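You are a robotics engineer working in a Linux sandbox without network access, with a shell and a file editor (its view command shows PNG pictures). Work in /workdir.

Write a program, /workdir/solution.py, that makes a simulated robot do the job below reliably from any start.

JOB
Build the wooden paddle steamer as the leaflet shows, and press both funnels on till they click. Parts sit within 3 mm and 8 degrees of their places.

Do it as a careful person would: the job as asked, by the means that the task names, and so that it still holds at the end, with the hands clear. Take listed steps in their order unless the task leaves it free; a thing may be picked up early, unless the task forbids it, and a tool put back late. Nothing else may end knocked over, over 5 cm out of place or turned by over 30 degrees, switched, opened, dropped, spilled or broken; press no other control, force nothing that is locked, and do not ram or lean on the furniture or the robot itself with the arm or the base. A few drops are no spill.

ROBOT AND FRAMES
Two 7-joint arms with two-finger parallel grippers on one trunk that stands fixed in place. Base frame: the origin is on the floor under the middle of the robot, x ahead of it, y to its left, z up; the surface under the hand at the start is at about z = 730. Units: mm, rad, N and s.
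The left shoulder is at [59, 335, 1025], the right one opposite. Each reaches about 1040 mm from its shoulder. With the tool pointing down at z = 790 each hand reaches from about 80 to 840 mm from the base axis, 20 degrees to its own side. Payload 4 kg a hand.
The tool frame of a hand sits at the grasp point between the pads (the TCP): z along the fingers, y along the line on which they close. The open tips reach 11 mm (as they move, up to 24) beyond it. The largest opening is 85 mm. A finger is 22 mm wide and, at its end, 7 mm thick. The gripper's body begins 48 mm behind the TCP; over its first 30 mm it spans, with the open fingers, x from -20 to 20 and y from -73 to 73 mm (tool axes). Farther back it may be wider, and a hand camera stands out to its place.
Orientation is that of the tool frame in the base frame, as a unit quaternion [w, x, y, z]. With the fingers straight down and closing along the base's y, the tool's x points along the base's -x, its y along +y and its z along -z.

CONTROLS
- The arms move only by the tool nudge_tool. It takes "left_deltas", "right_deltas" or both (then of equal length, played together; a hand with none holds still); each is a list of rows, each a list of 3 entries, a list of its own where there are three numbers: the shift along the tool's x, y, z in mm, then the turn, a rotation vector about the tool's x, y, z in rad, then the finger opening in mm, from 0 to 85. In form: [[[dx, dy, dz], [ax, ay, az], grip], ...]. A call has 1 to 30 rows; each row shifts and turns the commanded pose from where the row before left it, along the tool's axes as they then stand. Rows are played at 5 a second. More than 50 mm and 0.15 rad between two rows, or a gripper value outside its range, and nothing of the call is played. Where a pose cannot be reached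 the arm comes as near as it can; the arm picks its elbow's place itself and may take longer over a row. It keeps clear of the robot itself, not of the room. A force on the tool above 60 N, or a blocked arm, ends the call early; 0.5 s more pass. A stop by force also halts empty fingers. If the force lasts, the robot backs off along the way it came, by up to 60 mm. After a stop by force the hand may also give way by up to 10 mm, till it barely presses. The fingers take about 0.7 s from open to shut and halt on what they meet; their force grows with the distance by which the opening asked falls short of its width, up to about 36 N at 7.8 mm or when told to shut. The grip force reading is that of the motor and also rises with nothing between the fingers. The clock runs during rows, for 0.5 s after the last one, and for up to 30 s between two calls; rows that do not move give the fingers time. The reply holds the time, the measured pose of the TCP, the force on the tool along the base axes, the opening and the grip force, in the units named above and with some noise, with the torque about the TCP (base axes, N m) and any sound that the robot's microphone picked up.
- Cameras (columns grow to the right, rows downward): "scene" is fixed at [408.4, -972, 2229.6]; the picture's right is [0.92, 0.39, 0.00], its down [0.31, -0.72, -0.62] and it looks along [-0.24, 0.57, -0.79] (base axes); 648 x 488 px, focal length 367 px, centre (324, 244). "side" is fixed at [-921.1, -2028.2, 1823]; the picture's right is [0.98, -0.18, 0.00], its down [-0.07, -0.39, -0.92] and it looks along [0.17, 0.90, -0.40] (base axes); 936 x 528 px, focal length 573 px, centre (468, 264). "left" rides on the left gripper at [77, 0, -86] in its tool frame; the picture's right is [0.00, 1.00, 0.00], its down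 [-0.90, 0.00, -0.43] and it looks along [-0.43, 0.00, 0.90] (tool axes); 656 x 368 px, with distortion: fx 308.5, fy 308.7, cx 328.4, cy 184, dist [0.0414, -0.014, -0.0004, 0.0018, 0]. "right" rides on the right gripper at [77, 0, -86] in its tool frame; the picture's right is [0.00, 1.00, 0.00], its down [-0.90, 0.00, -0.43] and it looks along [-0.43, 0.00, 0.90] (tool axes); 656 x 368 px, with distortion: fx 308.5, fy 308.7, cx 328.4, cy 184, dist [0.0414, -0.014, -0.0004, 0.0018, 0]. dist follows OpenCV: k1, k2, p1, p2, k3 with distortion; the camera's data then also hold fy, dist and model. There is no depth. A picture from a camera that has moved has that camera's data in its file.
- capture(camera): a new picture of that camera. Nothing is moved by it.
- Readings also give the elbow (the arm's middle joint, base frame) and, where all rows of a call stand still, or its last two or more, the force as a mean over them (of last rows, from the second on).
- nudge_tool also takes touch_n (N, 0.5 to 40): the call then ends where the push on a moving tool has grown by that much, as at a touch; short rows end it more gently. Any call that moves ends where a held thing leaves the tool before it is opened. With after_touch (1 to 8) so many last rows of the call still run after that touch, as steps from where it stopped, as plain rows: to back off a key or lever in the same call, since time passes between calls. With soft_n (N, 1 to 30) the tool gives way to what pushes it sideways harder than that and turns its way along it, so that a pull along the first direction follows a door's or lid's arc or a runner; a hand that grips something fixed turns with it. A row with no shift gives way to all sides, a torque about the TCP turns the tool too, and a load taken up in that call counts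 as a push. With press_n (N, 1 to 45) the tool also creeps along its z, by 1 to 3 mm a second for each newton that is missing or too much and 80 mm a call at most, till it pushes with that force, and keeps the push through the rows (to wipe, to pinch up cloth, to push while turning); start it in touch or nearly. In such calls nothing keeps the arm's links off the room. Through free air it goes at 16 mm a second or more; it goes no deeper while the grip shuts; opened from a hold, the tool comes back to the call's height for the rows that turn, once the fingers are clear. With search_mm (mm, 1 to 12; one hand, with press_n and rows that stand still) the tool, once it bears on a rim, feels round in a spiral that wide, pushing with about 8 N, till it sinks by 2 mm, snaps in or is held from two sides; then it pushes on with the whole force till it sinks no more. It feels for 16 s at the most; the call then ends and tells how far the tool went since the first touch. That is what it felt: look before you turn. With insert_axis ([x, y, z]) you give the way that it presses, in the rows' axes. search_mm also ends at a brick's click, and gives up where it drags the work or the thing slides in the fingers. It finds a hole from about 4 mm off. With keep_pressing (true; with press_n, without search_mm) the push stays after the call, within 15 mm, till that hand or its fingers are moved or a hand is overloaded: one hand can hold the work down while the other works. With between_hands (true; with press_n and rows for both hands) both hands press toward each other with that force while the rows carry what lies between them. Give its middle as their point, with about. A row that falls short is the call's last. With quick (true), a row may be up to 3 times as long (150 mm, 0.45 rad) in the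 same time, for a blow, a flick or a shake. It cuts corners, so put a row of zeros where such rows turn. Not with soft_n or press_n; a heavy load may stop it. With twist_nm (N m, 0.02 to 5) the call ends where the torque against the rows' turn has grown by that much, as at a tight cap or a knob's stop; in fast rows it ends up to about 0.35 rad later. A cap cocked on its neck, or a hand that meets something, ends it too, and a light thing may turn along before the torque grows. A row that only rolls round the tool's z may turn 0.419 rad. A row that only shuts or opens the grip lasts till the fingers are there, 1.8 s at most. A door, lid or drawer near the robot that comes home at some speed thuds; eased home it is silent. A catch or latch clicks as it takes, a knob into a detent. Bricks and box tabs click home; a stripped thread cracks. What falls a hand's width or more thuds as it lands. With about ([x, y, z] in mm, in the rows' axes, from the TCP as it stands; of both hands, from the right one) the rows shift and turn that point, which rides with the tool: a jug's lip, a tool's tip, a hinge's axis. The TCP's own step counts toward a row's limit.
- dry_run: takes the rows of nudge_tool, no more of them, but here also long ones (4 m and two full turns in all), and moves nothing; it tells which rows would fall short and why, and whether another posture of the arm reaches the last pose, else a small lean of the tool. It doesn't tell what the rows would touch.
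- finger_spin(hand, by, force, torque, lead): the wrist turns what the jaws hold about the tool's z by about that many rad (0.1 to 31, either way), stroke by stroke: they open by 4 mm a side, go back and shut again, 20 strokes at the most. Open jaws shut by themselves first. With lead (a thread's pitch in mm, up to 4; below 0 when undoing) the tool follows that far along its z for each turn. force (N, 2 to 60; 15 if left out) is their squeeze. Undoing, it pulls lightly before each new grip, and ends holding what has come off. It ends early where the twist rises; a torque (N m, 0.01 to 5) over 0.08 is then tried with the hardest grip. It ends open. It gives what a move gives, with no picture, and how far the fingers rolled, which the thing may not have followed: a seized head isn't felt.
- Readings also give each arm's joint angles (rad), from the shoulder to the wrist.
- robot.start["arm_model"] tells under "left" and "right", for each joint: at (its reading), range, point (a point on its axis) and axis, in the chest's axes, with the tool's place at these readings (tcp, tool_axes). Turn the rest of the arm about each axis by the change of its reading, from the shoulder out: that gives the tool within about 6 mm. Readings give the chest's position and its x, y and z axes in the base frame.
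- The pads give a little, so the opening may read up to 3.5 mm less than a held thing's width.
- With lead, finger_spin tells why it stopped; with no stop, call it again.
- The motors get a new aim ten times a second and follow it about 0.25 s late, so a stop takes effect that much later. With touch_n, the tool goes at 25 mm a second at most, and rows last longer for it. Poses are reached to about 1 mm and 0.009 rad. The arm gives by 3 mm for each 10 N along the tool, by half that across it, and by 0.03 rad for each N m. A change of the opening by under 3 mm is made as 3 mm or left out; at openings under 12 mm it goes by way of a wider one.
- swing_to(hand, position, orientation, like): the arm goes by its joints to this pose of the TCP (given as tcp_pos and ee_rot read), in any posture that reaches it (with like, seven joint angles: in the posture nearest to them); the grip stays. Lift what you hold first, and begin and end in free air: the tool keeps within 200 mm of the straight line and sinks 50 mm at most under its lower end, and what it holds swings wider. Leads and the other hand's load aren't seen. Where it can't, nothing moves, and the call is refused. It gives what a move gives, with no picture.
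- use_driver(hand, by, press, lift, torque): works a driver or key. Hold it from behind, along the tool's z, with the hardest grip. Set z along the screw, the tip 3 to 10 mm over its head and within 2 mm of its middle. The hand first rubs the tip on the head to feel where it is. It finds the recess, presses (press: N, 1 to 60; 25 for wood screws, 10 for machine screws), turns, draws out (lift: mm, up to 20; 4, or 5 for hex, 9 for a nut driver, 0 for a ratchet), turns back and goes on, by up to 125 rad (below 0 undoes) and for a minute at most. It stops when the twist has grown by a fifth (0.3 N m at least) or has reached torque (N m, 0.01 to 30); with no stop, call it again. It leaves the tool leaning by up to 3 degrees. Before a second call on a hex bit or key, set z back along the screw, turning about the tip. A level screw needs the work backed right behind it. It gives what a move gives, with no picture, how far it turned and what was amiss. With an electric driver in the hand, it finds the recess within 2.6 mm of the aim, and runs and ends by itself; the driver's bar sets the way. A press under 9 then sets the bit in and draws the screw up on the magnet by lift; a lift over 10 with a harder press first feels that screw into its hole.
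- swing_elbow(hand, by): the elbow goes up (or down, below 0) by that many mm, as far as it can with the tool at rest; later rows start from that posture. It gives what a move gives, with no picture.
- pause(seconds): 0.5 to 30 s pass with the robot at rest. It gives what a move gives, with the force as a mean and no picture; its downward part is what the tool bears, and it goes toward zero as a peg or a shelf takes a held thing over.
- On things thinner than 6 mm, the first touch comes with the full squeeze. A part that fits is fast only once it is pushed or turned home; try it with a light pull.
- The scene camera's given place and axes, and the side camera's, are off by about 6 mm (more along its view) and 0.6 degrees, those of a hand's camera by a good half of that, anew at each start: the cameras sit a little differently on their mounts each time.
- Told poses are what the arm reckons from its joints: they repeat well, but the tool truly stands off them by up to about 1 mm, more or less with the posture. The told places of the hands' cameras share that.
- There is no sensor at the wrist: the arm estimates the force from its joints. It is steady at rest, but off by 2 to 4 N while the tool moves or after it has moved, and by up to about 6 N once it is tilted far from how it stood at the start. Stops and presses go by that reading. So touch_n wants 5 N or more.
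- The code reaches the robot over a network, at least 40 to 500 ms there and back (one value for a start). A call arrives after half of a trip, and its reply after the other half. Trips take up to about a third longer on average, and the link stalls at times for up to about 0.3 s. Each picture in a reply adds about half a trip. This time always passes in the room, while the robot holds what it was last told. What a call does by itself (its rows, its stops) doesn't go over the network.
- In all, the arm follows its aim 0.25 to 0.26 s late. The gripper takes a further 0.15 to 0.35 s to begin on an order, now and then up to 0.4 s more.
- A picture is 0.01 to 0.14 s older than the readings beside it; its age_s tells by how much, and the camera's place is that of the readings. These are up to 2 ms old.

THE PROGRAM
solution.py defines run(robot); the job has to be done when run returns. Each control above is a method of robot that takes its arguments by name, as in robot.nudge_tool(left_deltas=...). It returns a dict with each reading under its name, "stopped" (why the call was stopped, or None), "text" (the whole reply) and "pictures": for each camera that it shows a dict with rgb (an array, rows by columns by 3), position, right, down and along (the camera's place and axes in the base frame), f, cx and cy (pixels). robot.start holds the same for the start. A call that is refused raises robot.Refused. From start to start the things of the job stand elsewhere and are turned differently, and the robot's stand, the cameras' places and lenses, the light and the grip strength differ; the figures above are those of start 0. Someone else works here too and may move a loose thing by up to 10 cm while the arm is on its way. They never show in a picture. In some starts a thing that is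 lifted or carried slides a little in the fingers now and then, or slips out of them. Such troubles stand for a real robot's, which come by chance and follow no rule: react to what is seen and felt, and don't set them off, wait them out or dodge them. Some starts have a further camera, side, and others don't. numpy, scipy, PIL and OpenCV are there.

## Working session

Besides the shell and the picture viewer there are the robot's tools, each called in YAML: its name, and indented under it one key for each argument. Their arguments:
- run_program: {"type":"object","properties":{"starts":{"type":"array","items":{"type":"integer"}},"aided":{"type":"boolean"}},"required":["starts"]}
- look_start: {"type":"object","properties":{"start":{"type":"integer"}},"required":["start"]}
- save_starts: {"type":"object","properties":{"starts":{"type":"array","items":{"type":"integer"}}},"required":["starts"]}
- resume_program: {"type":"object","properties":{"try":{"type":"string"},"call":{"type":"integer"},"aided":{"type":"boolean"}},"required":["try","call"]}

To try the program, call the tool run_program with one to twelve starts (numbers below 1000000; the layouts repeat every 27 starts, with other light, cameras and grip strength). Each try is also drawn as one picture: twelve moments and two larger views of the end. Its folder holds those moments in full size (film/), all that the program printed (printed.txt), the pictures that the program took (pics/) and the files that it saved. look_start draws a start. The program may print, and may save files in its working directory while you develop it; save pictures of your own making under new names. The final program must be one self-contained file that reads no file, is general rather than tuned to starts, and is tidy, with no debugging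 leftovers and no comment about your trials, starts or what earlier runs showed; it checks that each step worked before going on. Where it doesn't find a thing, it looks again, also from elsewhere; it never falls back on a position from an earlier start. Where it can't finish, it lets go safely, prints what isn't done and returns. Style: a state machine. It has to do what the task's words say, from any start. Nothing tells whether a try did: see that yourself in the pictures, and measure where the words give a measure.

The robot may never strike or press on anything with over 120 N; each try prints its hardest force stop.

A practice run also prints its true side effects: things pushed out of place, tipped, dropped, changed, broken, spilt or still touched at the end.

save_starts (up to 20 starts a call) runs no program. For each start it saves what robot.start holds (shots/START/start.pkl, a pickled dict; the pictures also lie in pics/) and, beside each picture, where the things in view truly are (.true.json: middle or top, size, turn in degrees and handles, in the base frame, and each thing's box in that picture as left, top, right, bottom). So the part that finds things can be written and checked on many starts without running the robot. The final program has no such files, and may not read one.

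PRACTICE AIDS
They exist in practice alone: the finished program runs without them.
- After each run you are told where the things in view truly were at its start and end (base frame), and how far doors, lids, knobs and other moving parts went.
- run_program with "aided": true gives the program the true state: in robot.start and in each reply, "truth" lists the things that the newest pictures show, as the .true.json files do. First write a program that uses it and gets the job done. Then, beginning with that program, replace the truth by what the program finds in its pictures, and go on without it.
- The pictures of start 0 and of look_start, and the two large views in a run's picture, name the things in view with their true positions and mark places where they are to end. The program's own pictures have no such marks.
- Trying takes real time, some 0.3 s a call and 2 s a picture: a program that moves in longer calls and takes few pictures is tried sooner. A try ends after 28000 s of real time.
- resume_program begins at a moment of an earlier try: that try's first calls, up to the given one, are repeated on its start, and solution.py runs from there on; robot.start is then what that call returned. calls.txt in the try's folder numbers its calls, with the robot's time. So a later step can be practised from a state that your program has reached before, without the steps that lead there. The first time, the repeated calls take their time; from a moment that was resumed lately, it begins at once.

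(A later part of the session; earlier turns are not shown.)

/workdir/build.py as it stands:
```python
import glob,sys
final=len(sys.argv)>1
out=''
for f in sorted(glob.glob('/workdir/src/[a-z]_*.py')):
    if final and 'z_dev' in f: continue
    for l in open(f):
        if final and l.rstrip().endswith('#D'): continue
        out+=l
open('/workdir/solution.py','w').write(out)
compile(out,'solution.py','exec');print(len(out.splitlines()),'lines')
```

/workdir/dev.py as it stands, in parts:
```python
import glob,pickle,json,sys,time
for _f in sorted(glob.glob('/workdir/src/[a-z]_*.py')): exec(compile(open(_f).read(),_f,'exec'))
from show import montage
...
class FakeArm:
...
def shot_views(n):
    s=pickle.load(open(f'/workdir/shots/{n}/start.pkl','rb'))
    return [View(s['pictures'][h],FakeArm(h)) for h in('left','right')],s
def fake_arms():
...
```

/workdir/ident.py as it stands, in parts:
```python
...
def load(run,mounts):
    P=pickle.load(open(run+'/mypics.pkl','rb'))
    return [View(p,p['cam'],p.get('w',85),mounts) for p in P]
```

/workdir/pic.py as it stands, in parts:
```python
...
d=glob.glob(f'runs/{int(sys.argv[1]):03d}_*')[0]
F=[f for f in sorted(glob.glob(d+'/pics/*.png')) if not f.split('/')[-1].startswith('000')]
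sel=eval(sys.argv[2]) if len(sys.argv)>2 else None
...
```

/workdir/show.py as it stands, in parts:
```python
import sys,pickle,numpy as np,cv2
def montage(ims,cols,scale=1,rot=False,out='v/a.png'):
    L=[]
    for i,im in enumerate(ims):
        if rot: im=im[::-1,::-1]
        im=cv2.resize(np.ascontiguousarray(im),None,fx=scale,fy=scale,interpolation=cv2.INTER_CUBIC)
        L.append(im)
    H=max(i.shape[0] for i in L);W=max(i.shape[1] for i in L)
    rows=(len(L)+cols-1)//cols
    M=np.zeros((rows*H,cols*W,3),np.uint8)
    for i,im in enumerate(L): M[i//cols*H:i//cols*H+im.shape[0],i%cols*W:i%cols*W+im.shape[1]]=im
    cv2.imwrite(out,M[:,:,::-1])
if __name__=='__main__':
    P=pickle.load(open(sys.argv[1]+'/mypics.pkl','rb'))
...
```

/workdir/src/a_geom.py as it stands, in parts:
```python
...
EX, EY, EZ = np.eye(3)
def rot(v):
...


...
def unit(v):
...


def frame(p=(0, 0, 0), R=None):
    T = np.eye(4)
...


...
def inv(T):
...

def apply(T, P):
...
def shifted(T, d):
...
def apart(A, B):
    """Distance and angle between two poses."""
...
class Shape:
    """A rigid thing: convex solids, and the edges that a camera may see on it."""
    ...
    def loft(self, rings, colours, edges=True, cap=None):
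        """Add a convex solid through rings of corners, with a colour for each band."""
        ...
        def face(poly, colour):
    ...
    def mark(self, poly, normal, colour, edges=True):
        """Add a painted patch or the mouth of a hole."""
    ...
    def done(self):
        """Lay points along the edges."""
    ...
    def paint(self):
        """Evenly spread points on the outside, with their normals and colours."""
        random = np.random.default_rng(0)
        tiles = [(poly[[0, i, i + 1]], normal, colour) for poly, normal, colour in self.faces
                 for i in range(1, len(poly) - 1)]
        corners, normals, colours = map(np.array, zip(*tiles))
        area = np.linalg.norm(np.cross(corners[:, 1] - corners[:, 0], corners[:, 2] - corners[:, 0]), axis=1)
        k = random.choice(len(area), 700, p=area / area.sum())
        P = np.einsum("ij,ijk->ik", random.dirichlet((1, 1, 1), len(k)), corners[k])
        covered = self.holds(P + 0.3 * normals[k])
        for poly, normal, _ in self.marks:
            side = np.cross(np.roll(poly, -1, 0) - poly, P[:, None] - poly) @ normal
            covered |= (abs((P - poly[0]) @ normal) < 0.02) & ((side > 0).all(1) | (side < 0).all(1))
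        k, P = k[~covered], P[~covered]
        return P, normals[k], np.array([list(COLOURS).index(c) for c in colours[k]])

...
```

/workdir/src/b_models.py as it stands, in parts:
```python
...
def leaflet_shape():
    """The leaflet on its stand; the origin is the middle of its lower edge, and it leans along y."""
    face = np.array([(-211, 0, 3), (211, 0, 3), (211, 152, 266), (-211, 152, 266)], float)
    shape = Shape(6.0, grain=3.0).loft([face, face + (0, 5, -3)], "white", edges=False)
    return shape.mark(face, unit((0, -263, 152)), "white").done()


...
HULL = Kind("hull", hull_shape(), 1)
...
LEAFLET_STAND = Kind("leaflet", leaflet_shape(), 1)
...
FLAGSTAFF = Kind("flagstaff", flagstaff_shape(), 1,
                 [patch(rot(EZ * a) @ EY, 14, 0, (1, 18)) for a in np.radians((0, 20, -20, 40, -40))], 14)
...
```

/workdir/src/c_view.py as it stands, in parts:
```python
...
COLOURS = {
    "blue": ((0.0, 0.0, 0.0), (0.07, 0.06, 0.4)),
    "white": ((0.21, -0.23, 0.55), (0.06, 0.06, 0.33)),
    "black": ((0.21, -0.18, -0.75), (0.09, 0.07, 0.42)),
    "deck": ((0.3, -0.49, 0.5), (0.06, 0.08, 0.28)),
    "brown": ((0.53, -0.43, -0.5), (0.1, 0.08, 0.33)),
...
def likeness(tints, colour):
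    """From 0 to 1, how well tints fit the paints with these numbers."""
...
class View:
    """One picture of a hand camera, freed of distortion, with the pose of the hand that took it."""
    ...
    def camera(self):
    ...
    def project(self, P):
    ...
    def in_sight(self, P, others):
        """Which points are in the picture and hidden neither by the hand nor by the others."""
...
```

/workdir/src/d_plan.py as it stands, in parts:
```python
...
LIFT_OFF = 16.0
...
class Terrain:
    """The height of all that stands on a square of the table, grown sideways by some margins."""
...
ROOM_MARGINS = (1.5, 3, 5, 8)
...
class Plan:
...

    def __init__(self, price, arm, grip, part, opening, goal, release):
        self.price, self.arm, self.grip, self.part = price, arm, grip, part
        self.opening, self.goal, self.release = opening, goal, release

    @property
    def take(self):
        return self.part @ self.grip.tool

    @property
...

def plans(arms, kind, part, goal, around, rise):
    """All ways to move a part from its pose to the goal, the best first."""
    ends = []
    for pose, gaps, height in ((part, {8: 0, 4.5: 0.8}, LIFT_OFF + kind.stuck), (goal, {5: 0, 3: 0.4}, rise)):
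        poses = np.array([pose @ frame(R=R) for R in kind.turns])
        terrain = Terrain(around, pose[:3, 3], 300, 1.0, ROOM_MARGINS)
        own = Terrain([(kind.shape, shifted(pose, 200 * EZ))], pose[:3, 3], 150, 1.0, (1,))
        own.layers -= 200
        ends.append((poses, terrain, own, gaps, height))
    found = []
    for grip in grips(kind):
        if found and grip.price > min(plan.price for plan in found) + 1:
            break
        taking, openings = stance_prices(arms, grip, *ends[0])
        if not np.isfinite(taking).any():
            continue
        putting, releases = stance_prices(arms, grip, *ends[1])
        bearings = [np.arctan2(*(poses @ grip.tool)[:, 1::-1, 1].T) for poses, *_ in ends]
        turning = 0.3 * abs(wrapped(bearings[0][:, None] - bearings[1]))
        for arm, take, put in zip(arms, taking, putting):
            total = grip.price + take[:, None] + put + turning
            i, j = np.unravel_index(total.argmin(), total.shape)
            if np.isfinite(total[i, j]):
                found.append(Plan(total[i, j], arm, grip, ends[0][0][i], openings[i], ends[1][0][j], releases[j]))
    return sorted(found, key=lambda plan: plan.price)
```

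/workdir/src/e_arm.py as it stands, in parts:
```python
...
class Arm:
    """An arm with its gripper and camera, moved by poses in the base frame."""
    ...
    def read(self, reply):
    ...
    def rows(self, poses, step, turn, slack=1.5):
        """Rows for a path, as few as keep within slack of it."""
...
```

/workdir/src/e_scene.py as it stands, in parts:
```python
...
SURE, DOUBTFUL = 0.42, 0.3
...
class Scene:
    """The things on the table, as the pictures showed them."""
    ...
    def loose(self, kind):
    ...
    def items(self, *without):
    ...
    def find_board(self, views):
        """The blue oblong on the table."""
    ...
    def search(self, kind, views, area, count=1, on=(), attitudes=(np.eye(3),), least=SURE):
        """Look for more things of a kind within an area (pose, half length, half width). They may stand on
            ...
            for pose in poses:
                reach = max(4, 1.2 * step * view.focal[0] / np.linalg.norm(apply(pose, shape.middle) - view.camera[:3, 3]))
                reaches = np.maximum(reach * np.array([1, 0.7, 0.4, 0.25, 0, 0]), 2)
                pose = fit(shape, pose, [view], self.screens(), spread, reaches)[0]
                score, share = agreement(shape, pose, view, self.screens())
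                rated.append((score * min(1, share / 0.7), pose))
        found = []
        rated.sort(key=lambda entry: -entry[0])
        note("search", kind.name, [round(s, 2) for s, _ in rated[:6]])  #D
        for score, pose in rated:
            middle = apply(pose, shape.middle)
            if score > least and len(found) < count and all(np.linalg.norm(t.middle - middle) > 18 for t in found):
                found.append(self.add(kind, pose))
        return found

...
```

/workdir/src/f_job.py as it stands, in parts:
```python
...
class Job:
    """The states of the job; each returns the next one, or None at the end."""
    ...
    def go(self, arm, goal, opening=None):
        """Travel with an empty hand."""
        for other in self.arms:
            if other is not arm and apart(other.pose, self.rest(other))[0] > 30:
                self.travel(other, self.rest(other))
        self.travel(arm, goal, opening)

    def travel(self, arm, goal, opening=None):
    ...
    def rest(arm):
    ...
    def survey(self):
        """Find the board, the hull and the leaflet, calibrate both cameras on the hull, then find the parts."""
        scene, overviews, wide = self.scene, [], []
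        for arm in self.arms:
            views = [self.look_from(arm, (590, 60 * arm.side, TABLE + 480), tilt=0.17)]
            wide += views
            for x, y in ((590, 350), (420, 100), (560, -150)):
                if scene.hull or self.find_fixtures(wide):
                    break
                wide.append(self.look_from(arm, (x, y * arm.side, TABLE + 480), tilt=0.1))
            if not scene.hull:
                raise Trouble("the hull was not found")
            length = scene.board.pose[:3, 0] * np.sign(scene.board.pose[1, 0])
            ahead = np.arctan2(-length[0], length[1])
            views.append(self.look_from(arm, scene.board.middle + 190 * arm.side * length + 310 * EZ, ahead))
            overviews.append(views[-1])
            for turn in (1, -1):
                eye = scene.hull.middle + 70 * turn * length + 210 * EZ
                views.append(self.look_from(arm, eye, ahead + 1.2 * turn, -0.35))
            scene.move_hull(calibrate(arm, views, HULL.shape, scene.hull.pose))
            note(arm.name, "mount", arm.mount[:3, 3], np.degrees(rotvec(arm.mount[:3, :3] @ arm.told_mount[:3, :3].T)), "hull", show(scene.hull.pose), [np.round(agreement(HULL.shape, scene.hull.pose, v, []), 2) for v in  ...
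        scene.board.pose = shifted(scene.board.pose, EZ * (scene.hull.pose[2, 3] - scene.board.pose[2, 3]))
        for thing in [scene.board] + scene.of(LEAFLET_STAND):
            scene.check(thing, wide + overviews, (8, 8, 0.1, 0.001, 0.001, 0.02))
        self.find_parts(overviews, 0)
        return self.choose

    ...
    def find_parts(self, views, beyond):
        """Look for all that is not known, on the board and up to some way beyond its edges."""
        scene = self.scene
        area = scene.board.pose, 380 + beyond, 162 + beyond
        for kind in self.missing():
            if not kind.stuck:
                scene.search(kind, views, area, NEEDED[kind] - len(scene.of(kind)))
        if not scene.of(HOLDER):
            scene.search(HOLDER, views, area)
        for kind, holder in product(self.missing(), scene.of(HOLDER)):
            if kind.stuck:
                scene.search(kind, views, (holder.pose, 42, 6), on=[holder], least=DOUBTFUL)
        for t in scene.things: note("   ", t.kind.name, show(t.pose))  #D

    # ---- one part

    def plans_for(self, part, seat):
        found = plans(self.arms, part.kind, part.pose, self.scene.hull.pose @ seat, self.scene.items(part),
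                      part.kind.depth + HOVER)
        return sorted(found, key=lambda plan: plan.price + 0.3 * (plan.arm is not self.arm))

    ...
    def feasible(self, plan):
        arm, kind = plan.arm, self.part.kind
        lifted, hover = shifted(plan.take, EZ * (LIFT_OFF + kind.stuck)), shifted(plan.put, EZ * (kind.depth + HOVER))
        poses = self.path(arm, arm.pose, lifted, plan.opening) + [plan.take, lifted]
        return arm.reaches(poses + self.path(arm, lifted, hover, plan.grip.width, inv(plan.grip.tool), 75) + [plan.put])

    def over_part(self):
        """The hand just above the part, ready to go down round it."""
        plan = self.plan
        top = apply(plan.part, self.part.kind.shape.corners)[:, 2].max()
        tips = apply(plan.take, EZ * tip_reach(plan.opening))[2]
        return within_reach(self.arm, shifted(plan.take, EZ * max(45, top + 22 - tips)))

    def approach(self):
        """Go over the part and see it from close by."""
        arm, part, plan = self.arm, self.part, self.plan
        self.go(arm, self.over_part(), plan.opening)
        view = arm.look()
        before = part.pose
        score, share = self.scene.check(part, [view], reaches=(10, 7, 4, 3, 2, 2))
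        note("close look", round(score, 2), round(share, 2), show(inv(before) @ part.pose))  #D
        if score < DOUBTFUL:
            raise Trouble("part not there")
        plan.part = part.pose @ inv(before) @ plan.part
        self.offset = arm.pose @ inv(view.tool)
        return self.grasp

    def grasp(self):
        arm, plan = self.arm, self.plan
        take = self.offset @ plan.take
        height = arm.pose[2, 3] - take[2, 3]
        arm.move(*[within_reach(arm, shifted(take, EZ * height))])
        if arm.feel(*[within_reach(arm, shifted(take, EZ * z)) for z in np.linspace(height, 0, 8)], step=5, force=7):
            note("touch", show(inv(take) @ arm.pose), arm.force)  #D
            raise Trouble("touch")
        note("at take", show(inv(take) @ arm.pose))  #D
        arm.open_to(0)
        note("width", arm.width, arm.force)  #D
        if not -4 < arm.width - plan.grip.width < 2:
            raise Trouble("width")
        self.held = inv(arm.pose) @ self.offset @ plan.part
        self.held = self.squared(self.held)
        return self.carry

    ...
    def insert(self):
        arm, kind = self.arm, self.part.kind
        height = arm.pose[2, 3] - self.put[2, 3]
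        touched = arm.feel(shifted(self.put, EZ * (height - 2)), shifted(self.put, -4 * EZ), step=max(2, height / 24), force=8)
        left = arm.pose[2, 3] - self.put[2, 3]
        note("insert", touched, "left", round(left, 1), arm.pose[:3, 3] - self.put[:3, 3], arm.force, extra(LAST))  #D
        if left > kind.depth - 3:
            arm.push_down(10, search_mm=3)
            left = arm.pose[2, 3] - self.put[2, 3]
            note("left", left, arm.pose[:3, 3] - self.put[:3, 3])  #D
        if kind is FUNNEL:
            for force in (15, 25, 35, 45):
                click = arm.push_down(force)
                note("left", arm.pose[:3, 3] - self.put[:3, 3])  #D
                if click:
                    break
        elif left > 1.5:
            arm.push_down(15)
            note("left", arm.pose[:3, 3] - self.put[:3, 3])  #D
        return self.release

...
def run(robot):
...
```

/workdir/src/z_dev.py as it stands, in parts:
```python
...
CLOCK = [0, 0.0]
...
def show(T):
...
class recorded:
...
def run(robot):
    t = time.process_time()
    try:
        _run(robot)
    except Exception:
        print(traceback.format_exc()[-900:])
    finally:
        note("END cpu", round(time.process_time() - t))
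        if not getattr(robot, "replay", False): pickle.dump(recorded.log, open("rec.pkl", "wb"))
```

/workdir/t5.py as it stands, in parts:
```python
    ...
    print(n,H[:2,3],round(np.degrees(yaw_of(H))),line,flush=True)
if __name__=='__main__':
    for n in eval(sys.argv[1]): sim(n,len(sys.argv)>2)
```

View /workdir/v/a.png

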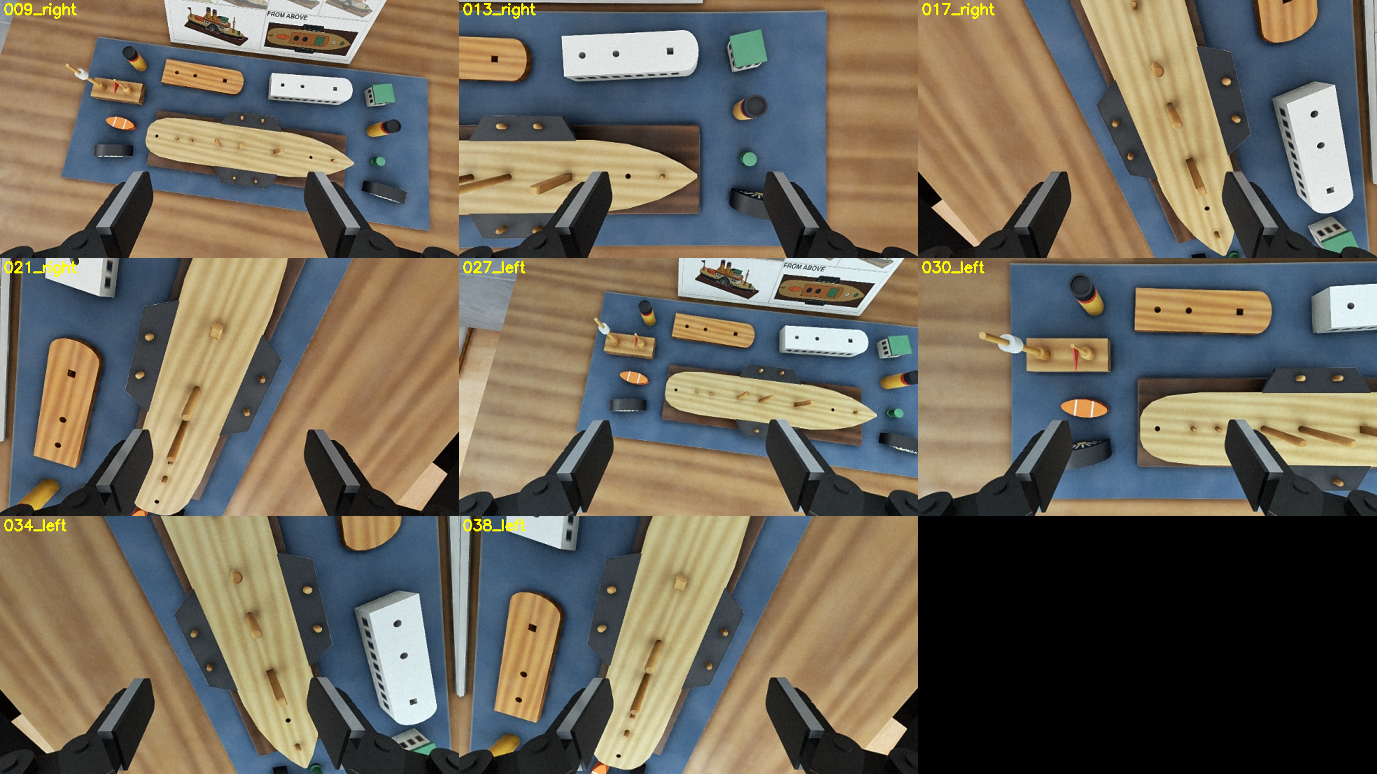

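```bash
cd /workdir; cat > rep.py <<'E'
"""usage: from rep import *; job=replay(run, upto)"""
from dev import *
class Stop(BaseException): pass
class Replay:
    replay=True
    class Refused(Exception): pass
    def __init__(s,run,upto=10**9):
        s.dir=glob.glob(f'/workdir/runs/{run:03d}_*')[0];s.log=pickle.load(open(s.dir+'/rec.pkl','rb'));s.i=0;s.upto=upto
        F=sorted(glob.glob(s.dir+'/pics/*.png'),key=lambda f:int(f.split('/')[-1].split('_')[0]));F=[f for f in F if not f.split('/')[-1].startswith('000')]
        s.files={}
        for i,(n,a,r) in enumerate(s.log):
            for c in r['pictures']: s.files[i,c]=s.dir+f'/pics/000_{c}.png' if i==0 else F.pop(0)
        s.start=s.get(0)
    def get(s,i):
        r=dict(s.log[i][2]);r['pictures']={c:dict(p,rgb=cv2.imread(s.files[i,c])[:,:,::-1].copy()) for c,p in r['pictures'].items()};return r
    def __getattr__(s,name):
        def call(**a):
            if name=='dry_run' and (s.i+1>=len(s.log) or s.log[s.i+1][0]!='dry_run'): return {'text':'every row is in reach','stopped':None}
            s.i+=1
            while name!='dry_run' and s.i<len(s.log) and s.log[s.i][0]=='dry_run': s.i+=1
            if s.i>min(s.upto,len(s.log)-1): raise Stop()
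            if s.log[s.i][0]!=name: print('DIVERGED at',s.i,name,s.log[s.i][0]);raise Stop()
            CLOCK[0]=s.i-1
            return s.get(s.i)
        return call
VIEWS={}
_look=Arm.look
def look(self):
    v=_look(self);VIEWS[CLOCK[0]]=v;return v
Arm.look=look
def replay(run,upto=10**9):
    job=Job(recorded(Replay(run,upto)));state=job.survey
    try:
        job.run() if hasattr(job,'run') else None
        while state: state=state()
    except Stop: pass
    except Trouble as e: print('Trouble',e)
    return job
if __name__=='__main__': replay(int(sys.argv[1]),int(sys.argv[2]) if len(sys.argv)>2 else 10**9)
E
python - <<'E'
def sub(f,a,b,n=1):
    s=open('/workdir/src/'+f).read();assert a in s,a;open('/workdir/src/'+f,'w').write(s.replace(a,b))
sub('b_models.py','''    shape = Shape(6.0, grain=3.0).loft([face, face + (0, 5, -3)], "white", edges=False)
    return shape.mark(face, unit((0, -263, 152)), "white").done()''','''    foot, normal = np.vstack([face[:2], face[1::-1] + 0.35 * (face[2] - face[1])]), unit((0, -263, 152))
    shape = Shape(6.0, grain=3.0).loft([face, face + (0, 5, -3)], [None], edges=False)
    shape.lines += [(foot[i - 1], foot[i], normal, normal, True) for i in range(3)]
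    return shape.mark(foot, normal, "white", edges=False).done()''')
sub('a_geom.py','''for poly, normal, colour in self.faces
                 for i''','''for poly, normal, colour in self.faces if colour
                 for i''')
sub('f_job.py','190 * arm.side * length + 310 * EZ','255 * arm.side * length - 15 * np.cross(length, EZ) + 335 * EZ')
sub('f_job.py','''        for other in self.arms:
            if other is not arm and apart(other.pose, self.rest(other))[0] > 30:
                self.travel(other, self.rest(other))
        self.travel(arm, goal, opening)
''','''        self.make_way(arm)
        self.travel(arm, goal, opening)

    def make_way(self, arm):
        for other in self.arms:
            if other is not arm and apart(other.pose, self.rest(other))[0] > 30:
                self.travel(other, self.rest(other))
''')
sub('f_job.py','''        lifted, hover = shifted(plan.take''','''        self.make_way(arm)
        lifted, hover = shifted(plan.take''')
sub('e_scene.py','[round(s, 2) for s, _ in rated[:6]]','np.array([s for s, _ in rated[:6]])')
E
cat > sub.py <<'E'
def sub(f,a,b):
    s=open('/workdir/src/'+f).read();assert s.count(a)==1,(s.count(a),a);open('/workdir/src/'+f,'w').write(s.replace(a,b))
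def between(f,a,b,new):
    s=open('/workdir/src/'+f).read();i=s.index(a);j=s.index(b,i) if b else len(s);open('/workdir/src/'+f,'w').write(s[:i]+new+s[j:])
E
python rep.py 9 | grep -i "leaf"; python build.py
```

```text
1491 linesTraceback (most recent call last):
  File "/workdir/rep.py", line 39, in <module>
    if __name__=='__main__': replay(int(sys.argv[1]),int(sys.argv[2]) if len(sys.argv)>2 else 10**9)
                             ~~~~~~^^^^^^^^^^^^^^^^^^^^^^^^^^^^^^^^^^^^^^^^^^^^^^^^^^^^^^^^^^^^^^^^^
  File "/workdir/rep.py", line 32, in replay
    job=Job(recorded(Replay(run,upto)));state=job.survey
                     ~~~~~~^^^^^^^^^^
  File "/workdir/rep.py", line 8, in __init__
    s.dir=glob.glob(f'/workdir/runs/{run:03d}_*')[0];s.log=pickle.load(open(s.dir+'/rec.pkl','rb'));s.i=0;s.upto=upto
                                                                       ~~~~^^^^^^^^^^^^^^^^^^^^^^^
FileNotFoundError: [Errno 2] No such file or directory: '/workdir/runs/009_start0/rec.pkl'
```

```bash
cd /workdir; ls -la runs/009_start0; tail -3 runs/009_start0/printed.txt
```

```text
total 1472
drwxr-xr-x 4 agent agent    4096 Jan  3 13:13 .
drwxr-xr-x 9 agent agent    4096 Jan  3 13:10 ..
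-rw-r--r-- 1 agent agent     635 Jan  1  1970 calls.txt
drwxr-xr-x 2 agent agent    4096 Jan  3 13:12 film
-rw-r--r-- 1 agent agent 1407619 Jan  1  1970 film.png
drwxr-xr-x 2 agent agent    4096 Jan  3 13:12 pics
-rw-r--r-- 1 agent agent    3606 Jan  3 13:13 printed.txt
-rw-r--r-- 1 agent agent   70513 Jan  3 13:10 solution.py
<run_path>.Trouble: no grip was found

[34 52s] END cpu 17
```

```bash
cd /workdir; sed -i 's/if not getattr(robot, "replay", False): pickle/pickle/' src/z_dev.py; cat > t7.py <<'E'
from dev import *
for f in('009_right','027_left'):
    p=json.load(open(f'runs/009_start0/pics/{f}.json'));p['rgb']=cv2.imread(f'runs/009_start0/pics/{f}.png')[:,:,::-1]
    v=View(p,FakeArm('x'));sc=Scene();sc.find_board([v]);sc.search(HULL,[v],(sc.board.pose,260,160))
    for t in sc.search(LEAFLET_STAND,[v],(sc.board.pose,300,400),least=.2): print(show(inv(sc.things[1].pose)@t.pose))
E
python t7.py; python build.py
```

```text
[0 0s] board [ 676. -102.] [757. 321.] 82
[0 0s] search hull [0.7  0.36 0.36 0.07 0.05]
[0 0s] search leaflet [0.66 0.   0.   0.   0.  ]
(0.2 231.8 -9.3|0.0 -0.0 0.0)
[0 0s] board [689. -76.] [711. 323.] 82
1491 linesTraceback (most recent call last):
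  File "/workdir/t7.py", line 4, in <module>
    v=View(p,FakeArm('x'));sc=Scene();sc.find_board([v]);sc.search(HULL,[v],(sc.board.pose,260,160))
                                                                             ^^^^^^^^^^^^^
AttributeError: 'NoneType' object has no attribute 'pose'
```

run_program:
  starts: [0]

```text
start 0: the program ran to its end; ended at 95 s after 50 calls; force stops 0; side effects: none; picture: runs/010_start0/film.png
truly, at the start (base frame, mm): steamer hull middle [626.0, -96.0, 796.0], turned -98.0 degrees; saloon block middle [758.0, -233.0, 754.0], turned -95.0 degrees; sun deck middle [790.0, 0.0, 744.0], turned -100.0 degrees; wheelhouse middle [743.0, -379.0, 755.0], turned -86.0 degrees; paddle box middle [624.0, 187.0, 758.0], turned -90.0 degrees; paddle box middle [542.0, -372.0, 758.0], turned -108.0 degrees; lifeboat middle [683.0, 174.0, 748.0], turned -104.0 degrees; capstan middle [604.0, -365.0, 749.0], turned -98.0 degrees; mast middle [759.0, 212.0, 806.0], turned -98.0 degrees; flagstaff middle [743.0, 158.0, 785.0], turned -8.0 degrees; steamer funnel middle [820.0, 145.0, 770.0], turned -98.0 degrees; steamer funnel middle [669.0, -369.0, 770.0], turned -98.0 degrees; mast holder middle [755.0, 184.0, 750.0], turned -98.0 degrees; steamer project board middle [680.0, -103.0, 734.0], turned -98.0 degrees
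truly, at the end (base frame, mm): steamer hull middle [626.0, -96.0, 796.0], turned -98.0 degrees; saloon block middle [626.0, -99.0, 806.0], turned -98.0 degrees; sun deck middle [790.0, 0.0, 744.0], turned -100.0 degrees; wheelhouse middle [743.0, -379.0, 755.0], turned -86.0 degrees; paddle box middle [624.0, 187.0, 758.0], turned -90.0 degrees; paddle box middle [542.0, -372.0, 758.0], turned -108.0 degrees; lifeboat middle [683.0, 174.0, 748.0], turned -104.0 degrees; capstan middle [604.0, -365.0, 749.0], turned -98.0 degrees; mast middle [759.0, 212.0, 806.0], turned -98.0 degrees; flagstaff middle [743.0, 158.0, 785.0], turned -8.0 degrees; steamer funnel middle [820.0, 145.0, 770.0], turned -98.0 degrees; steamer funnel middle [669.0, -369.0, 770.0], turned -98.0 degrees; steamer project board middle [680.0, -103.0, 734.0], turned -98.0 degrees; paddle steamer leaflet middle [950.0, -140.0, 863.0], turned -98.0 degrees; mast holder middle [755.0, 184.0, 750.0], turned -98.0 degrees
 82.2)
[30 50s]     hull (625.6 -95.6 739.5|0.1 0.1 -97.9)
[30 50s]     leaflet (855.5 -126.1 730.5|-0.0 0.0 -97.9)
[30 50s]     saloon block (757.4 -233.0 738.8|0.0 -0.2 -95.9)
[30 50s]     wheelhouse (743.3 -378.8 738.7|0.0 -0.1 4.4)
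[30 50s]     funnel (819.6 144.4 739.5|0.0 0.0 0.5)
[30 50s]     funnel (667.8 -368.1 739.1|-0.0 -0.1 -0.0)
[30 50s]     paddle box (543.0 -371.6 739.1|0.0 0.0 72.2)
[30 50s]     paddle box (624.0 186.7 739.6|0.0 -0.0 90.1)
[30 50s]     capstan (604.3 -364.8 739.2|-0.0 0.0 0.9)
[30 50s]     lifeboat (682.6 173.4 739.7|0.0 0.0 76.3)
[30 50s]     sun deck (789.7 -0.9 738.6|0.0 -0.0 -99.9)
[30 50s]     mast holder (754.9 183.6 739.3|-0.0 -0.0 82.1)
[30 50s]     mast (758.2 211.2 761.3|0.0 0.0 0.1)
[30 50s]     flagstaff (750.7 155.8 761.2|0.0 -0.0 -152.3)
[30 50s] == saloon block right 0.4 w 50 pitch 0 [ 0.    0.   22.56] 66 60
[37 72s] close look 0.9 1.0 (-0.1 1.1 -1.4|0.0 0.1 1.2)
[39 77s] at take (-0.9 0.8 -0.4|-0.4 -0.3 -0.1)
[40 79s] width 49.9 [1.  1.6 1. ]
[43 83s] held [0.87 0.77] (-0.0 0.1 -0.2|0.0 -0.0 0.1) sd [0.1  0.24 0.22]
[43 83s] hull [0.61 0.04] (-0.6 -0.2 -1.5|-0.0 0.0 0.0)
[43 83s] off (0.9 -0.5 88.3|-0.1 0.1 -0.4)
[45 84s] held [0.91 0.77] (-0.2 -0.0 -0.0|-0.0 -0.0 0.0) sd [0.09 0.14 0.21]
[45 84s] hull [0.72 0.11] (0.1 0.4 0.3|0.0 0.0 0.0)
[45 84s] off (0.5 0.0 66.9|-0.0 0.2 0.0)
[46 86s] insert True left 59.8 [ 0.1  -0.09 59.79] [-1.8 -1.4  2.7] ["right joints allow a turn about the tool's z of: [4.538, -2.618]", "stopped in row 6 (right hand): the force on the tool changed by as much as was asked; the commanded pose now lies on the row's line, as far along as the tool got"]
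[47 93s] push 10 {'search_mm': 3} stopped in row 4 (right hand): it sank and bears again, or is held from two sides; the commanded pose is now the measured one [-2.3  0.5  1.9] ["right joints allow a turn about the tool's z of: [4.538, -2.618]", 'the right tool went since the first touch: [-0.2, -0.6, -60.2]', 'stopped in row 4 (right hand): it sank and bears again, or is held from two sides; the commanded pose is now the measured one']
[47 93s] left -0.41 [-0.1  -0.89 -0.41]
[50 95s] verify [0.97 0.93] (0.5 0.3 -0.4|-0.0 -0.2 -0.0)
Traceback (most recent call last):
  File "solution.py", line 1486, in run
    _run(robot)
    ~~~~^^^^^^^
  File "solution.py", line 1450, in run
    state = state()
  File "solution.py", line 1299, in choose
    raise Trouble("no grip was found")
<run_path>.Trouble: no grip was found

[50 95s] END cpu 19
```

```bash
cd /workdir; python - <<'E'
from sub import *
sub('d_plan.py','''    def __init__(self, price, arm, grip, part, opening, goal, release):
        self.price, self.arm, self.grip, self.part = price, arm, grip, part
        self.opening, self.goal, self.release = opening, goal, release

    @property
    def take(self):
        return self.part @ self.grip.tool
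''','''    def __init__(self, price, arm, grip, part, turn, opening, goal, release):
        self.price, self.arm, self.grip, self.part, self.turn = price, arm, grip, part, frame(R=turn)
        self.opening, self.goal, self.release = opening, goal, release

    @property
    def take(self):
        return self.part.pose @ self.turn @ self.grip.tool
''')
sub('d_plan.py','''def plans(arms, kind, part, goal, around, rise):
    """All ways to move a part from its pose to the goal, the best first."""
    ends = []
    for pose, gaps, height in ((part, {8: 0, 4.5: 0.8}, LIFT_OFF + kind.stuck), (goal, {5: 0, 3: 0.4}, rise)):
        poses = np.array([pose @ frame(R=R) for R in kind.turns])
        terrain = Terrain(around, pose[:3, 3], 300, 1.0, ROOM_MARGINS)
''','''def plans(arms, part, goal, around, rise):
    """Ways to move a part from where it is to the goal, the best first."""
    kind, ends = part.kind, []
    for pose, gaps, height in ((part.pose, {8: 0, 4.5: 0.8}, LIFT_OFF + kind.stuck), (goal, {5: 0, 2.5: 0.5}, rise)):
        terrain = Terrain(around, pose[:3, 3], 300, 1.0, ROOM_MARGINS)
        gap = terrain.gaps(apply(pose, kind.shape.corners[kind.shape.corners[:, 2] >= 0]))[:, 0].min()
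        pose = shifted(pose, -EZ * gap * (abs(gap) < 3))
        poses = np.array([pose @ frame(R=R) for R in kind.turns])
''')
sub('d_plan.py','ends[0][0][i], openings[i]','part, kind.turns[i], openings[i]')
sub('f_job.py','plans(self.arms, part.kind, part.pose, self','plans(self.arms, part, self')
sub('f_job.py','apply(plan.part, self.part.kind.shape.corners)','apply(self.part.pose, self.part.kind.shape.corners)')
sub('f_job.py','''        plan.part = part.pose @ inv(before) @ plan.part
''','')
sub('f_job.py','self.offset @ plan.part','self.offset @ self.part.pose @ plan.turn')
sub('f_job.py','''on=[holder], least=DOUBTFUL)
''','''on=[holder], least=DOUBTFUL)
        for flagstaff in scene.loose(FLAGSTAFF):
            scene.aim_flag(flagstaff, views)
''')
sub('f_job.py','self.find_parts(overviews, 0)','self.find_parts(overviews + wide, 0)')
sub('f_job.py','force=8)','force=12)')
open('src/e_scene.py','a').write('''
    def aim_flag(self, thing, views):
        """Turn the flagstaff about its pole till its flag covers the most red."""
        red = list(COLOURS).index("red")
        P, normals, colours = thing.kind.shape.paint
        P, normals = P[colours == red], normals[colours == red]

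        def redness(pose):
            total = 0
            for view in views:
                sight = apply(inv(pose), view.camera[:3, 3]) - P
                area = np.maximum((sight * normals).sum(1), 0) / np.linalg.norm(sight, axis=1) ** 3
                cells = view.cells(view.project(apply(pose, P)))
                total += area @ ((likeness(view.tints[cells], red) - 0.15) * view.in_sight(apply(pose, P), []))
            return total

        thing.pose = max((thing.pose @ frame(R=rot(EZ * a)) for a in np.radians(np.arange(0, 360, 4))), key=redness)
''')
E
python rep.py 10 | grep -i "flag\|==\|troub"; python build.py
```

```text
[30 50s] search flagstaff [0.58 0.5  0.5  0.48 0.46 0.45]
[30 50s]     flagstaff (751.5 156.8 761.4|0.0 0.0 -3.6)
[30 50s] == saloon block right 0.4 w 50 pitch 0 [ 0.    0.   22.56] 66 60
[50 95s] == sun deck right 3.8 w 56 pitch 32 [ 6.15  0.   24.25] 72 66
1511 lines
```

run_program:
  starts: [0]

```text
start 0: the program ran to its end; ended at 116 s after 60 calls; force stops 0; side effects: none; picture: runs/011_start0/film.png
truly, at the start (base frame, mm): steamer hull middle [626.0, -96.0, 796.0], turned -98.0 degrees; saloon block middle [758.0, -233.0, 754.0], turned -95.0 degrees; sun deck middle [790.0, 0.0, 744.0], turned -100.0 degrees; wheelhouse middle [743.0, -379.0, 755.0], turned -86.0 degrees; paddle box middle [624.0, 187.0, 758.0], turned -90.0 degrees; paddle box middle [542.0, -372.0, 758.0], turned -108.0 degrees; lifeboat middle [683.0, 174.0, 748.0], turned -104.0 degrees; capstan middle [604.0, -365.0, 749.0], turned -98.0 degrees; mast middle [759.0, 212.0, 806.0], turned -98.0 degrees; flagstaff middle [743.0, 158.0, 785.0], turned -8.0 degrees; steamer funnel middle [820.0, 145.0, 770.0],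 turned -98.0 degrees; steamer funnel middle [669.0, -369.0, 770.0], turned -98.0 degrees; mast holder middle [755.0, 184.0, 750.0], turned -98.0 degrees; steamer project board middle [680.0, -103.0, 734.0], turned -98.0 degrees
truly, at the end (base frame, mm): steamer hull middle [626.0, -96.0, 796.0], turned -98.0 degrees; saloon block middle [625.0, -99.0, 806.0], turned -98.0 degrees; sun deck middle [789.0, -1.0, 744.0], turned -100.0 degrees; wheelhouse middle [743.0, -379.0, 755.0], turned -86.0 degrees; paddle box middle [624.0, 187.0, 758.0], turned -90.0 degrees; paddle box middle [542.0, -372.0, 758.0], turned -108.0 degrees; lifeboat middle [683.0, 174.0, 748.0], turned -104.0 degrees; capstan middle [604.0, -365.0, 749.0], turned -98.0 degrees; mast middle [759.0, 212.0, 806.0], turned -98.0 degrees; flagstaff middle [743.0, 158.0, 785.0], turned -8.0 degrees; steamer funnel middle [820.0, 145.0, 770.0], turned -98.0 degrees; steamer funnel middle [669.0, -369.0, 770.0], turned -98.0 degrees; steamer project board middle [680.0, -103.0, 734.0], turned -98.0 degrees; mast holder middle [755.0, 184.0, 750.0], turned -98.0 degrees; paddle steamer leaflet middle [950.0, -140.0, 863.0], turned -98.0 degrees; signal project board middle [693.0, -105.0, 391.0], turned -98.0 degrees
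     paddle box (543.0 -371.8 738.4|0.0 0.0 72.0)
[30 50s]     capstan (603.9 -365.1 738.4|-0.0 0.0 -1.0)
[30 50s]     lifeboat (683.4 174.5 739.3|0.0 -0.0 76.1)
[30 50s]     sun deck (790.6 -0.0 738.4|-0.0 -0.0 -99.9)
[30 50s]     mast holder (755.6 184.6 739.0|0.0 -0.0 82.2)
[30 50s]     mast (759.0 212.4 761.1|0.0 0.1 -0.1)
[30 50s]     flagstaff (751.3 156.5 760.9|0.0 0.0 -10.1)
[30 50s] == saloon block right 0.4 w 50 pitch 0 [ 0.    0.   22.56] 66 60
[37 84s] close look 0.91 1.0 (-0.3 0.3 -1.8|0.0 0.1 0.3)
[39 89s] at take (-0.4 -0.6 -0.2|-0.1 -0.1 -0.0)
[40 91s] width 49.9 [-0.3  0.   2.5]
[43 95s] held [0.9  0.78] (-0.1 -0.1 0.1|0.0 -0.0 0.2) sd [0.09 0.23 0.21]
[43 95s] hull [0.51 0.05] (-0.5 -0.0 -1.1|-0.0 0.0 0.0)
[43 95s] off (0.4 -0.3 87.9|0.0 0.1 -0.0)
[45 96s] held [0.91 0.78] (-0.0 -0.0 0.0|0.0 0.0 0.0) sd [0.09 0.22 0.21]
[45 96s] hull [0.81 0.11] (0.2 0.2 0.0|0.0 0.0 0.0)
[45 96s] off (0.0 0.0 66.8|0.0 0.1 -0.1)
[46 98s] insert True left 58.6 [-0.21 -0.47 58.63] [-2.  -1.1  0.7] ["right joints allow a turn about the tool's z of: [4.538, -2.618]", "stopped in row 7 (right hand): the force on the tool changed by as much as was asked; the commanded pose now lies on the row's line, as far along as the tool got"]
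[47 100s] push 15 {} None [-3.  -1.8  1.7] ["right joints allow a turn about the tool's z of: [4.538, -2.618]"]
[47 100s] left [-0.21 -0.37 44.93]
[50 102s] verify [0.97 0.95] (0.4 -0.1 -0.2|0.1 -0.1 0.1)
[50 102s] == sun deck right 3.8 w 56 pitch 32 [ 6.15  0.   24.25] 72 66
[55 107s] close look 0.88 0.83 (1.0 -0.7 -1.4|0.0 -0.1 0.1)
[57 112s] at take (0.8 -0.0 0.8|0.1 0.1 -0.1)
[58 114s] width 55.9 [-0.4  1.   3. ]
[60 116s] ! ["right joints allow a turn about the tool's z of: [4.363, -1.92]", 'stopped in row 1 (right hand): the held thing left the tool; the commanded pose is now the measured one']
Traceback (most recent call last):
  File "solution.py", line 1506, in run
    _run(robot)
    ~~~~^^^^^^^
  File "solution.py", line 1470, in run
    state = state()
  File "solution.py", line 1378, in carry
    arm.move(*self.path(arm, arm.pose, hover, self.plan.grip.width, self.held, 75))
    ~~~~~~~~^^^^^^^^^^^^^^^^^^^^^^^^^^^^^^^^^^^^^^^^^^^^^^^^^^^^^^^^^^^^^^^^^^^^^^^
  File "solution.py", line 1017, in move
    raise Trouble(f"the {self.name} arm was {reply['stopped']}")
<run_path>.Trouble: the right arm was stopped in row 1 (right hand): the held thing left the tool; the commanded pose is now the measured one

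[60 116s] END cpu 32
```

```bash
cd /workdir; cat > calls.py <<'E'
import pickle,sys,glob,numpy as np
L=pickle.load(open(glob.glob(f'runs/{int(sys.argv[1]):03d}_*')[0]+'/rec.pkl','rb'))
for i in eval(sys.argv[2]):
    if i>=len(L): break
    n,a,r=L[i]
    if n!='nudge_tool': print(i,n,r['text'][:100] if n=='dry_run' else '');continue
    h='left' if 'left_deltas' in a else 'right';rows=a[h+'_deltas']
    print(i,r['time_s'],h,len(rows),'rows g',rows[-1][2],{k:np.round(v,2) for k,v in a.items() if 'deltas' not in k},r[h+'_tcp_pos'],'F',r[h+'_wrist_force'],'M',r[h+'_moment'],'w',r[h+'_grip_width'],r[h+'_grasp_force'],(r['stopped'] or '')[:70],[k+':'+str(r[k]) for k in r if 'sound' in k or 'heard' in k], r[h+'_joint angles'] if len(sys.argv)>3 else '')
E
python calls.py 11 "range(31,61)"; cat runs/011_start0/calls.txt | sed -n 28,40p
```

```text
31 dry_run every row is in reach
32 78.4 left 16 rows g 85.0 {} [398.1, 505.6, 1017.3] F [-0.1, 0.7, 0.2] M [-0.1, -0.18, 0.13] w 85.3 0.1  [] 
33 dry_run every row is in reach
34 dry_run every row is in reach
35 79.7 right 1 rows g 85.0 {} [401.4, -506.9, 1020.6] F [-1.3, 0.5, 0.8] M [-0.12, 0.06, 0.05] w 85.3 0.2  [] 
36 84.5 right 20 rows g 66.0 {} [757.7, -233.3, 808.4] F [-1.6, -1.2, 1.8] M [0.2, -0.13, -0.05] w 66.3 0.1  [] 
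37 capture 
38 85.4 right 1 rows g 66.0 {} [758.2, -232.2, 808.3] F [-1.3, -1.1, 1.9] M [0.19, -0.07, 0.0] w 66.3 0.0  [] 
39 89.0 right 15 rows g 66.0 {'touch_n': np.int64(7)} [757.5, -233.4, 760.6] F [0.0, 0.6, 2.0] M [0.05, 0.2, -0.07] w 66.3 0.0  [] 
40 90.7 right 1 rows g 0.0 {} [758.6, -233.7, 762.0] F [-0.3, 0.0, 2.5] M [0.18, 0.15, -0.17] w 49.9 36.1  [] 
41 91.8 right 2 rows g 0.0 {} [758.0, -233.8, 777.3] F [-1.5, -1.1, -0.6] M [0.3, -0.04, -0.15] w 49.9 35.3  [] 
42 95.1 right 13 rows g 0.0 {} [624.9, -99.2, 902.3] F [-0.4, -0.2, 1.4] M [0.07, -0.05, -0.01] w 49.9 35.6  [] 
43 capture 
44 96.2 right 2 rows g 0.0 {} [625.7, -99.2, 881.1] F [-1.0, 0.5, 1.0] M [0.05, -0.09, -0.02] w 49.9 35.5  [] 
45 capture 
46 98.5 right 26 rows g 0.0 {'touch_n': np.int64(12)} [625.5, -99.5, 872.9] F [-2.0, -1.1, 0.7] M [0.24, -0.18, 0.08] w 49.9 35.2 stopped in row 7 (right hand): the force on the tool changed by as muc [] 
47 99.9 right 4 rows g 0.0 {'press_n': np.int64(15), 'insert_axis': array([-0., -0.,  1.])} [625.5, -99.4, 859.2] F [-3.0, -1.8, 1.7] M [0.38, 0.01, 0.19] w 49.9 35.2  [] 
48 101.0 right 1 rows g 60.0 {} [625.6, -99.4, 859.4] F [-1.2, -1.0, 2.7] M [0.36, -0.05, 0.06] w 60.3 0.0  [] 
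49 102.2 right 3 rows g 60.0 {} [625.4, -98.8, 919.9] F [-1.2, -0.6, 0.1] M [0.21, -0.12, -0.02] w 60.1 0.1  [] 
50 capture 
51 dry_run every row is in reach
52 dry_run every row is in reach
53 104.7 right 1 rows g 60.0 {} [625.8, -98.9, 920.2] F [-1.9, -0.3, 0.2] M [0.17, -0.23, -0.02] w 60.3 0.1  [] 
54 107.2 right 9 rows g 72.0 {} [789.9, -6.8, 807.5] F [-1.6, 1.7, 3.2] M [-0.41, -0.05, -0.17] w 72.3 0.1  [] 
55 capture 
56 108.3 right 1 rows g 72.0 {} [789.1, -7.7, 806.5] F [-0.4, 1.2, 3.1] M [-0.3, 0.05, -0.05] w 72.3 0.0  [] 
57 111.9 right 15 rows g 72.0 {'touch_n': np.int64(7)} [789.0, -5.3, 761.8] F [-0.7, 1.5, 3.4] M [-0.35, 0.01, -0.08] w 72.3 0.1  [] 
58 113.7 right 1 rows g 0.0 {} [788.7, -4.8, 762.7] F [-0.4, 1.0, 3.0] M [-0.23, 0.04, -0.11] w 55.9 35.6  [] 
59 114.7 right 2 rows g 0.0 {} [788.3, -4.5, 778.4] F [-1.4, 0.7, 2.0] M [-0.21, -0.03, -0.14] w 55.9 0.0  [] 
60 115.5 right 12 rows g 0.0 {} [787.9, -5.1, 787.0] F [0.5, -0.7, 1.9] M [0.05, 0.12, -0.09] w 0.0 11.6 stopped in row 1 (right hand): the held thing left the tool; the comma [] 
28 44.6 s dry_run
29 50.2 s nudge_tool
30 50.2 s capture
31 74.4 s dry_run
32 78.4 s nudge_tool
33 78.8 s dry_run
34 79.0 s dry_run
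35 79.7 s nudge_tool
36 84.5 s nudge_tool
37 84.6 s capture
38 85.4 s nudge_tool
39 89.0 s nudge_tool
40 90.7 s nudge_tool
```

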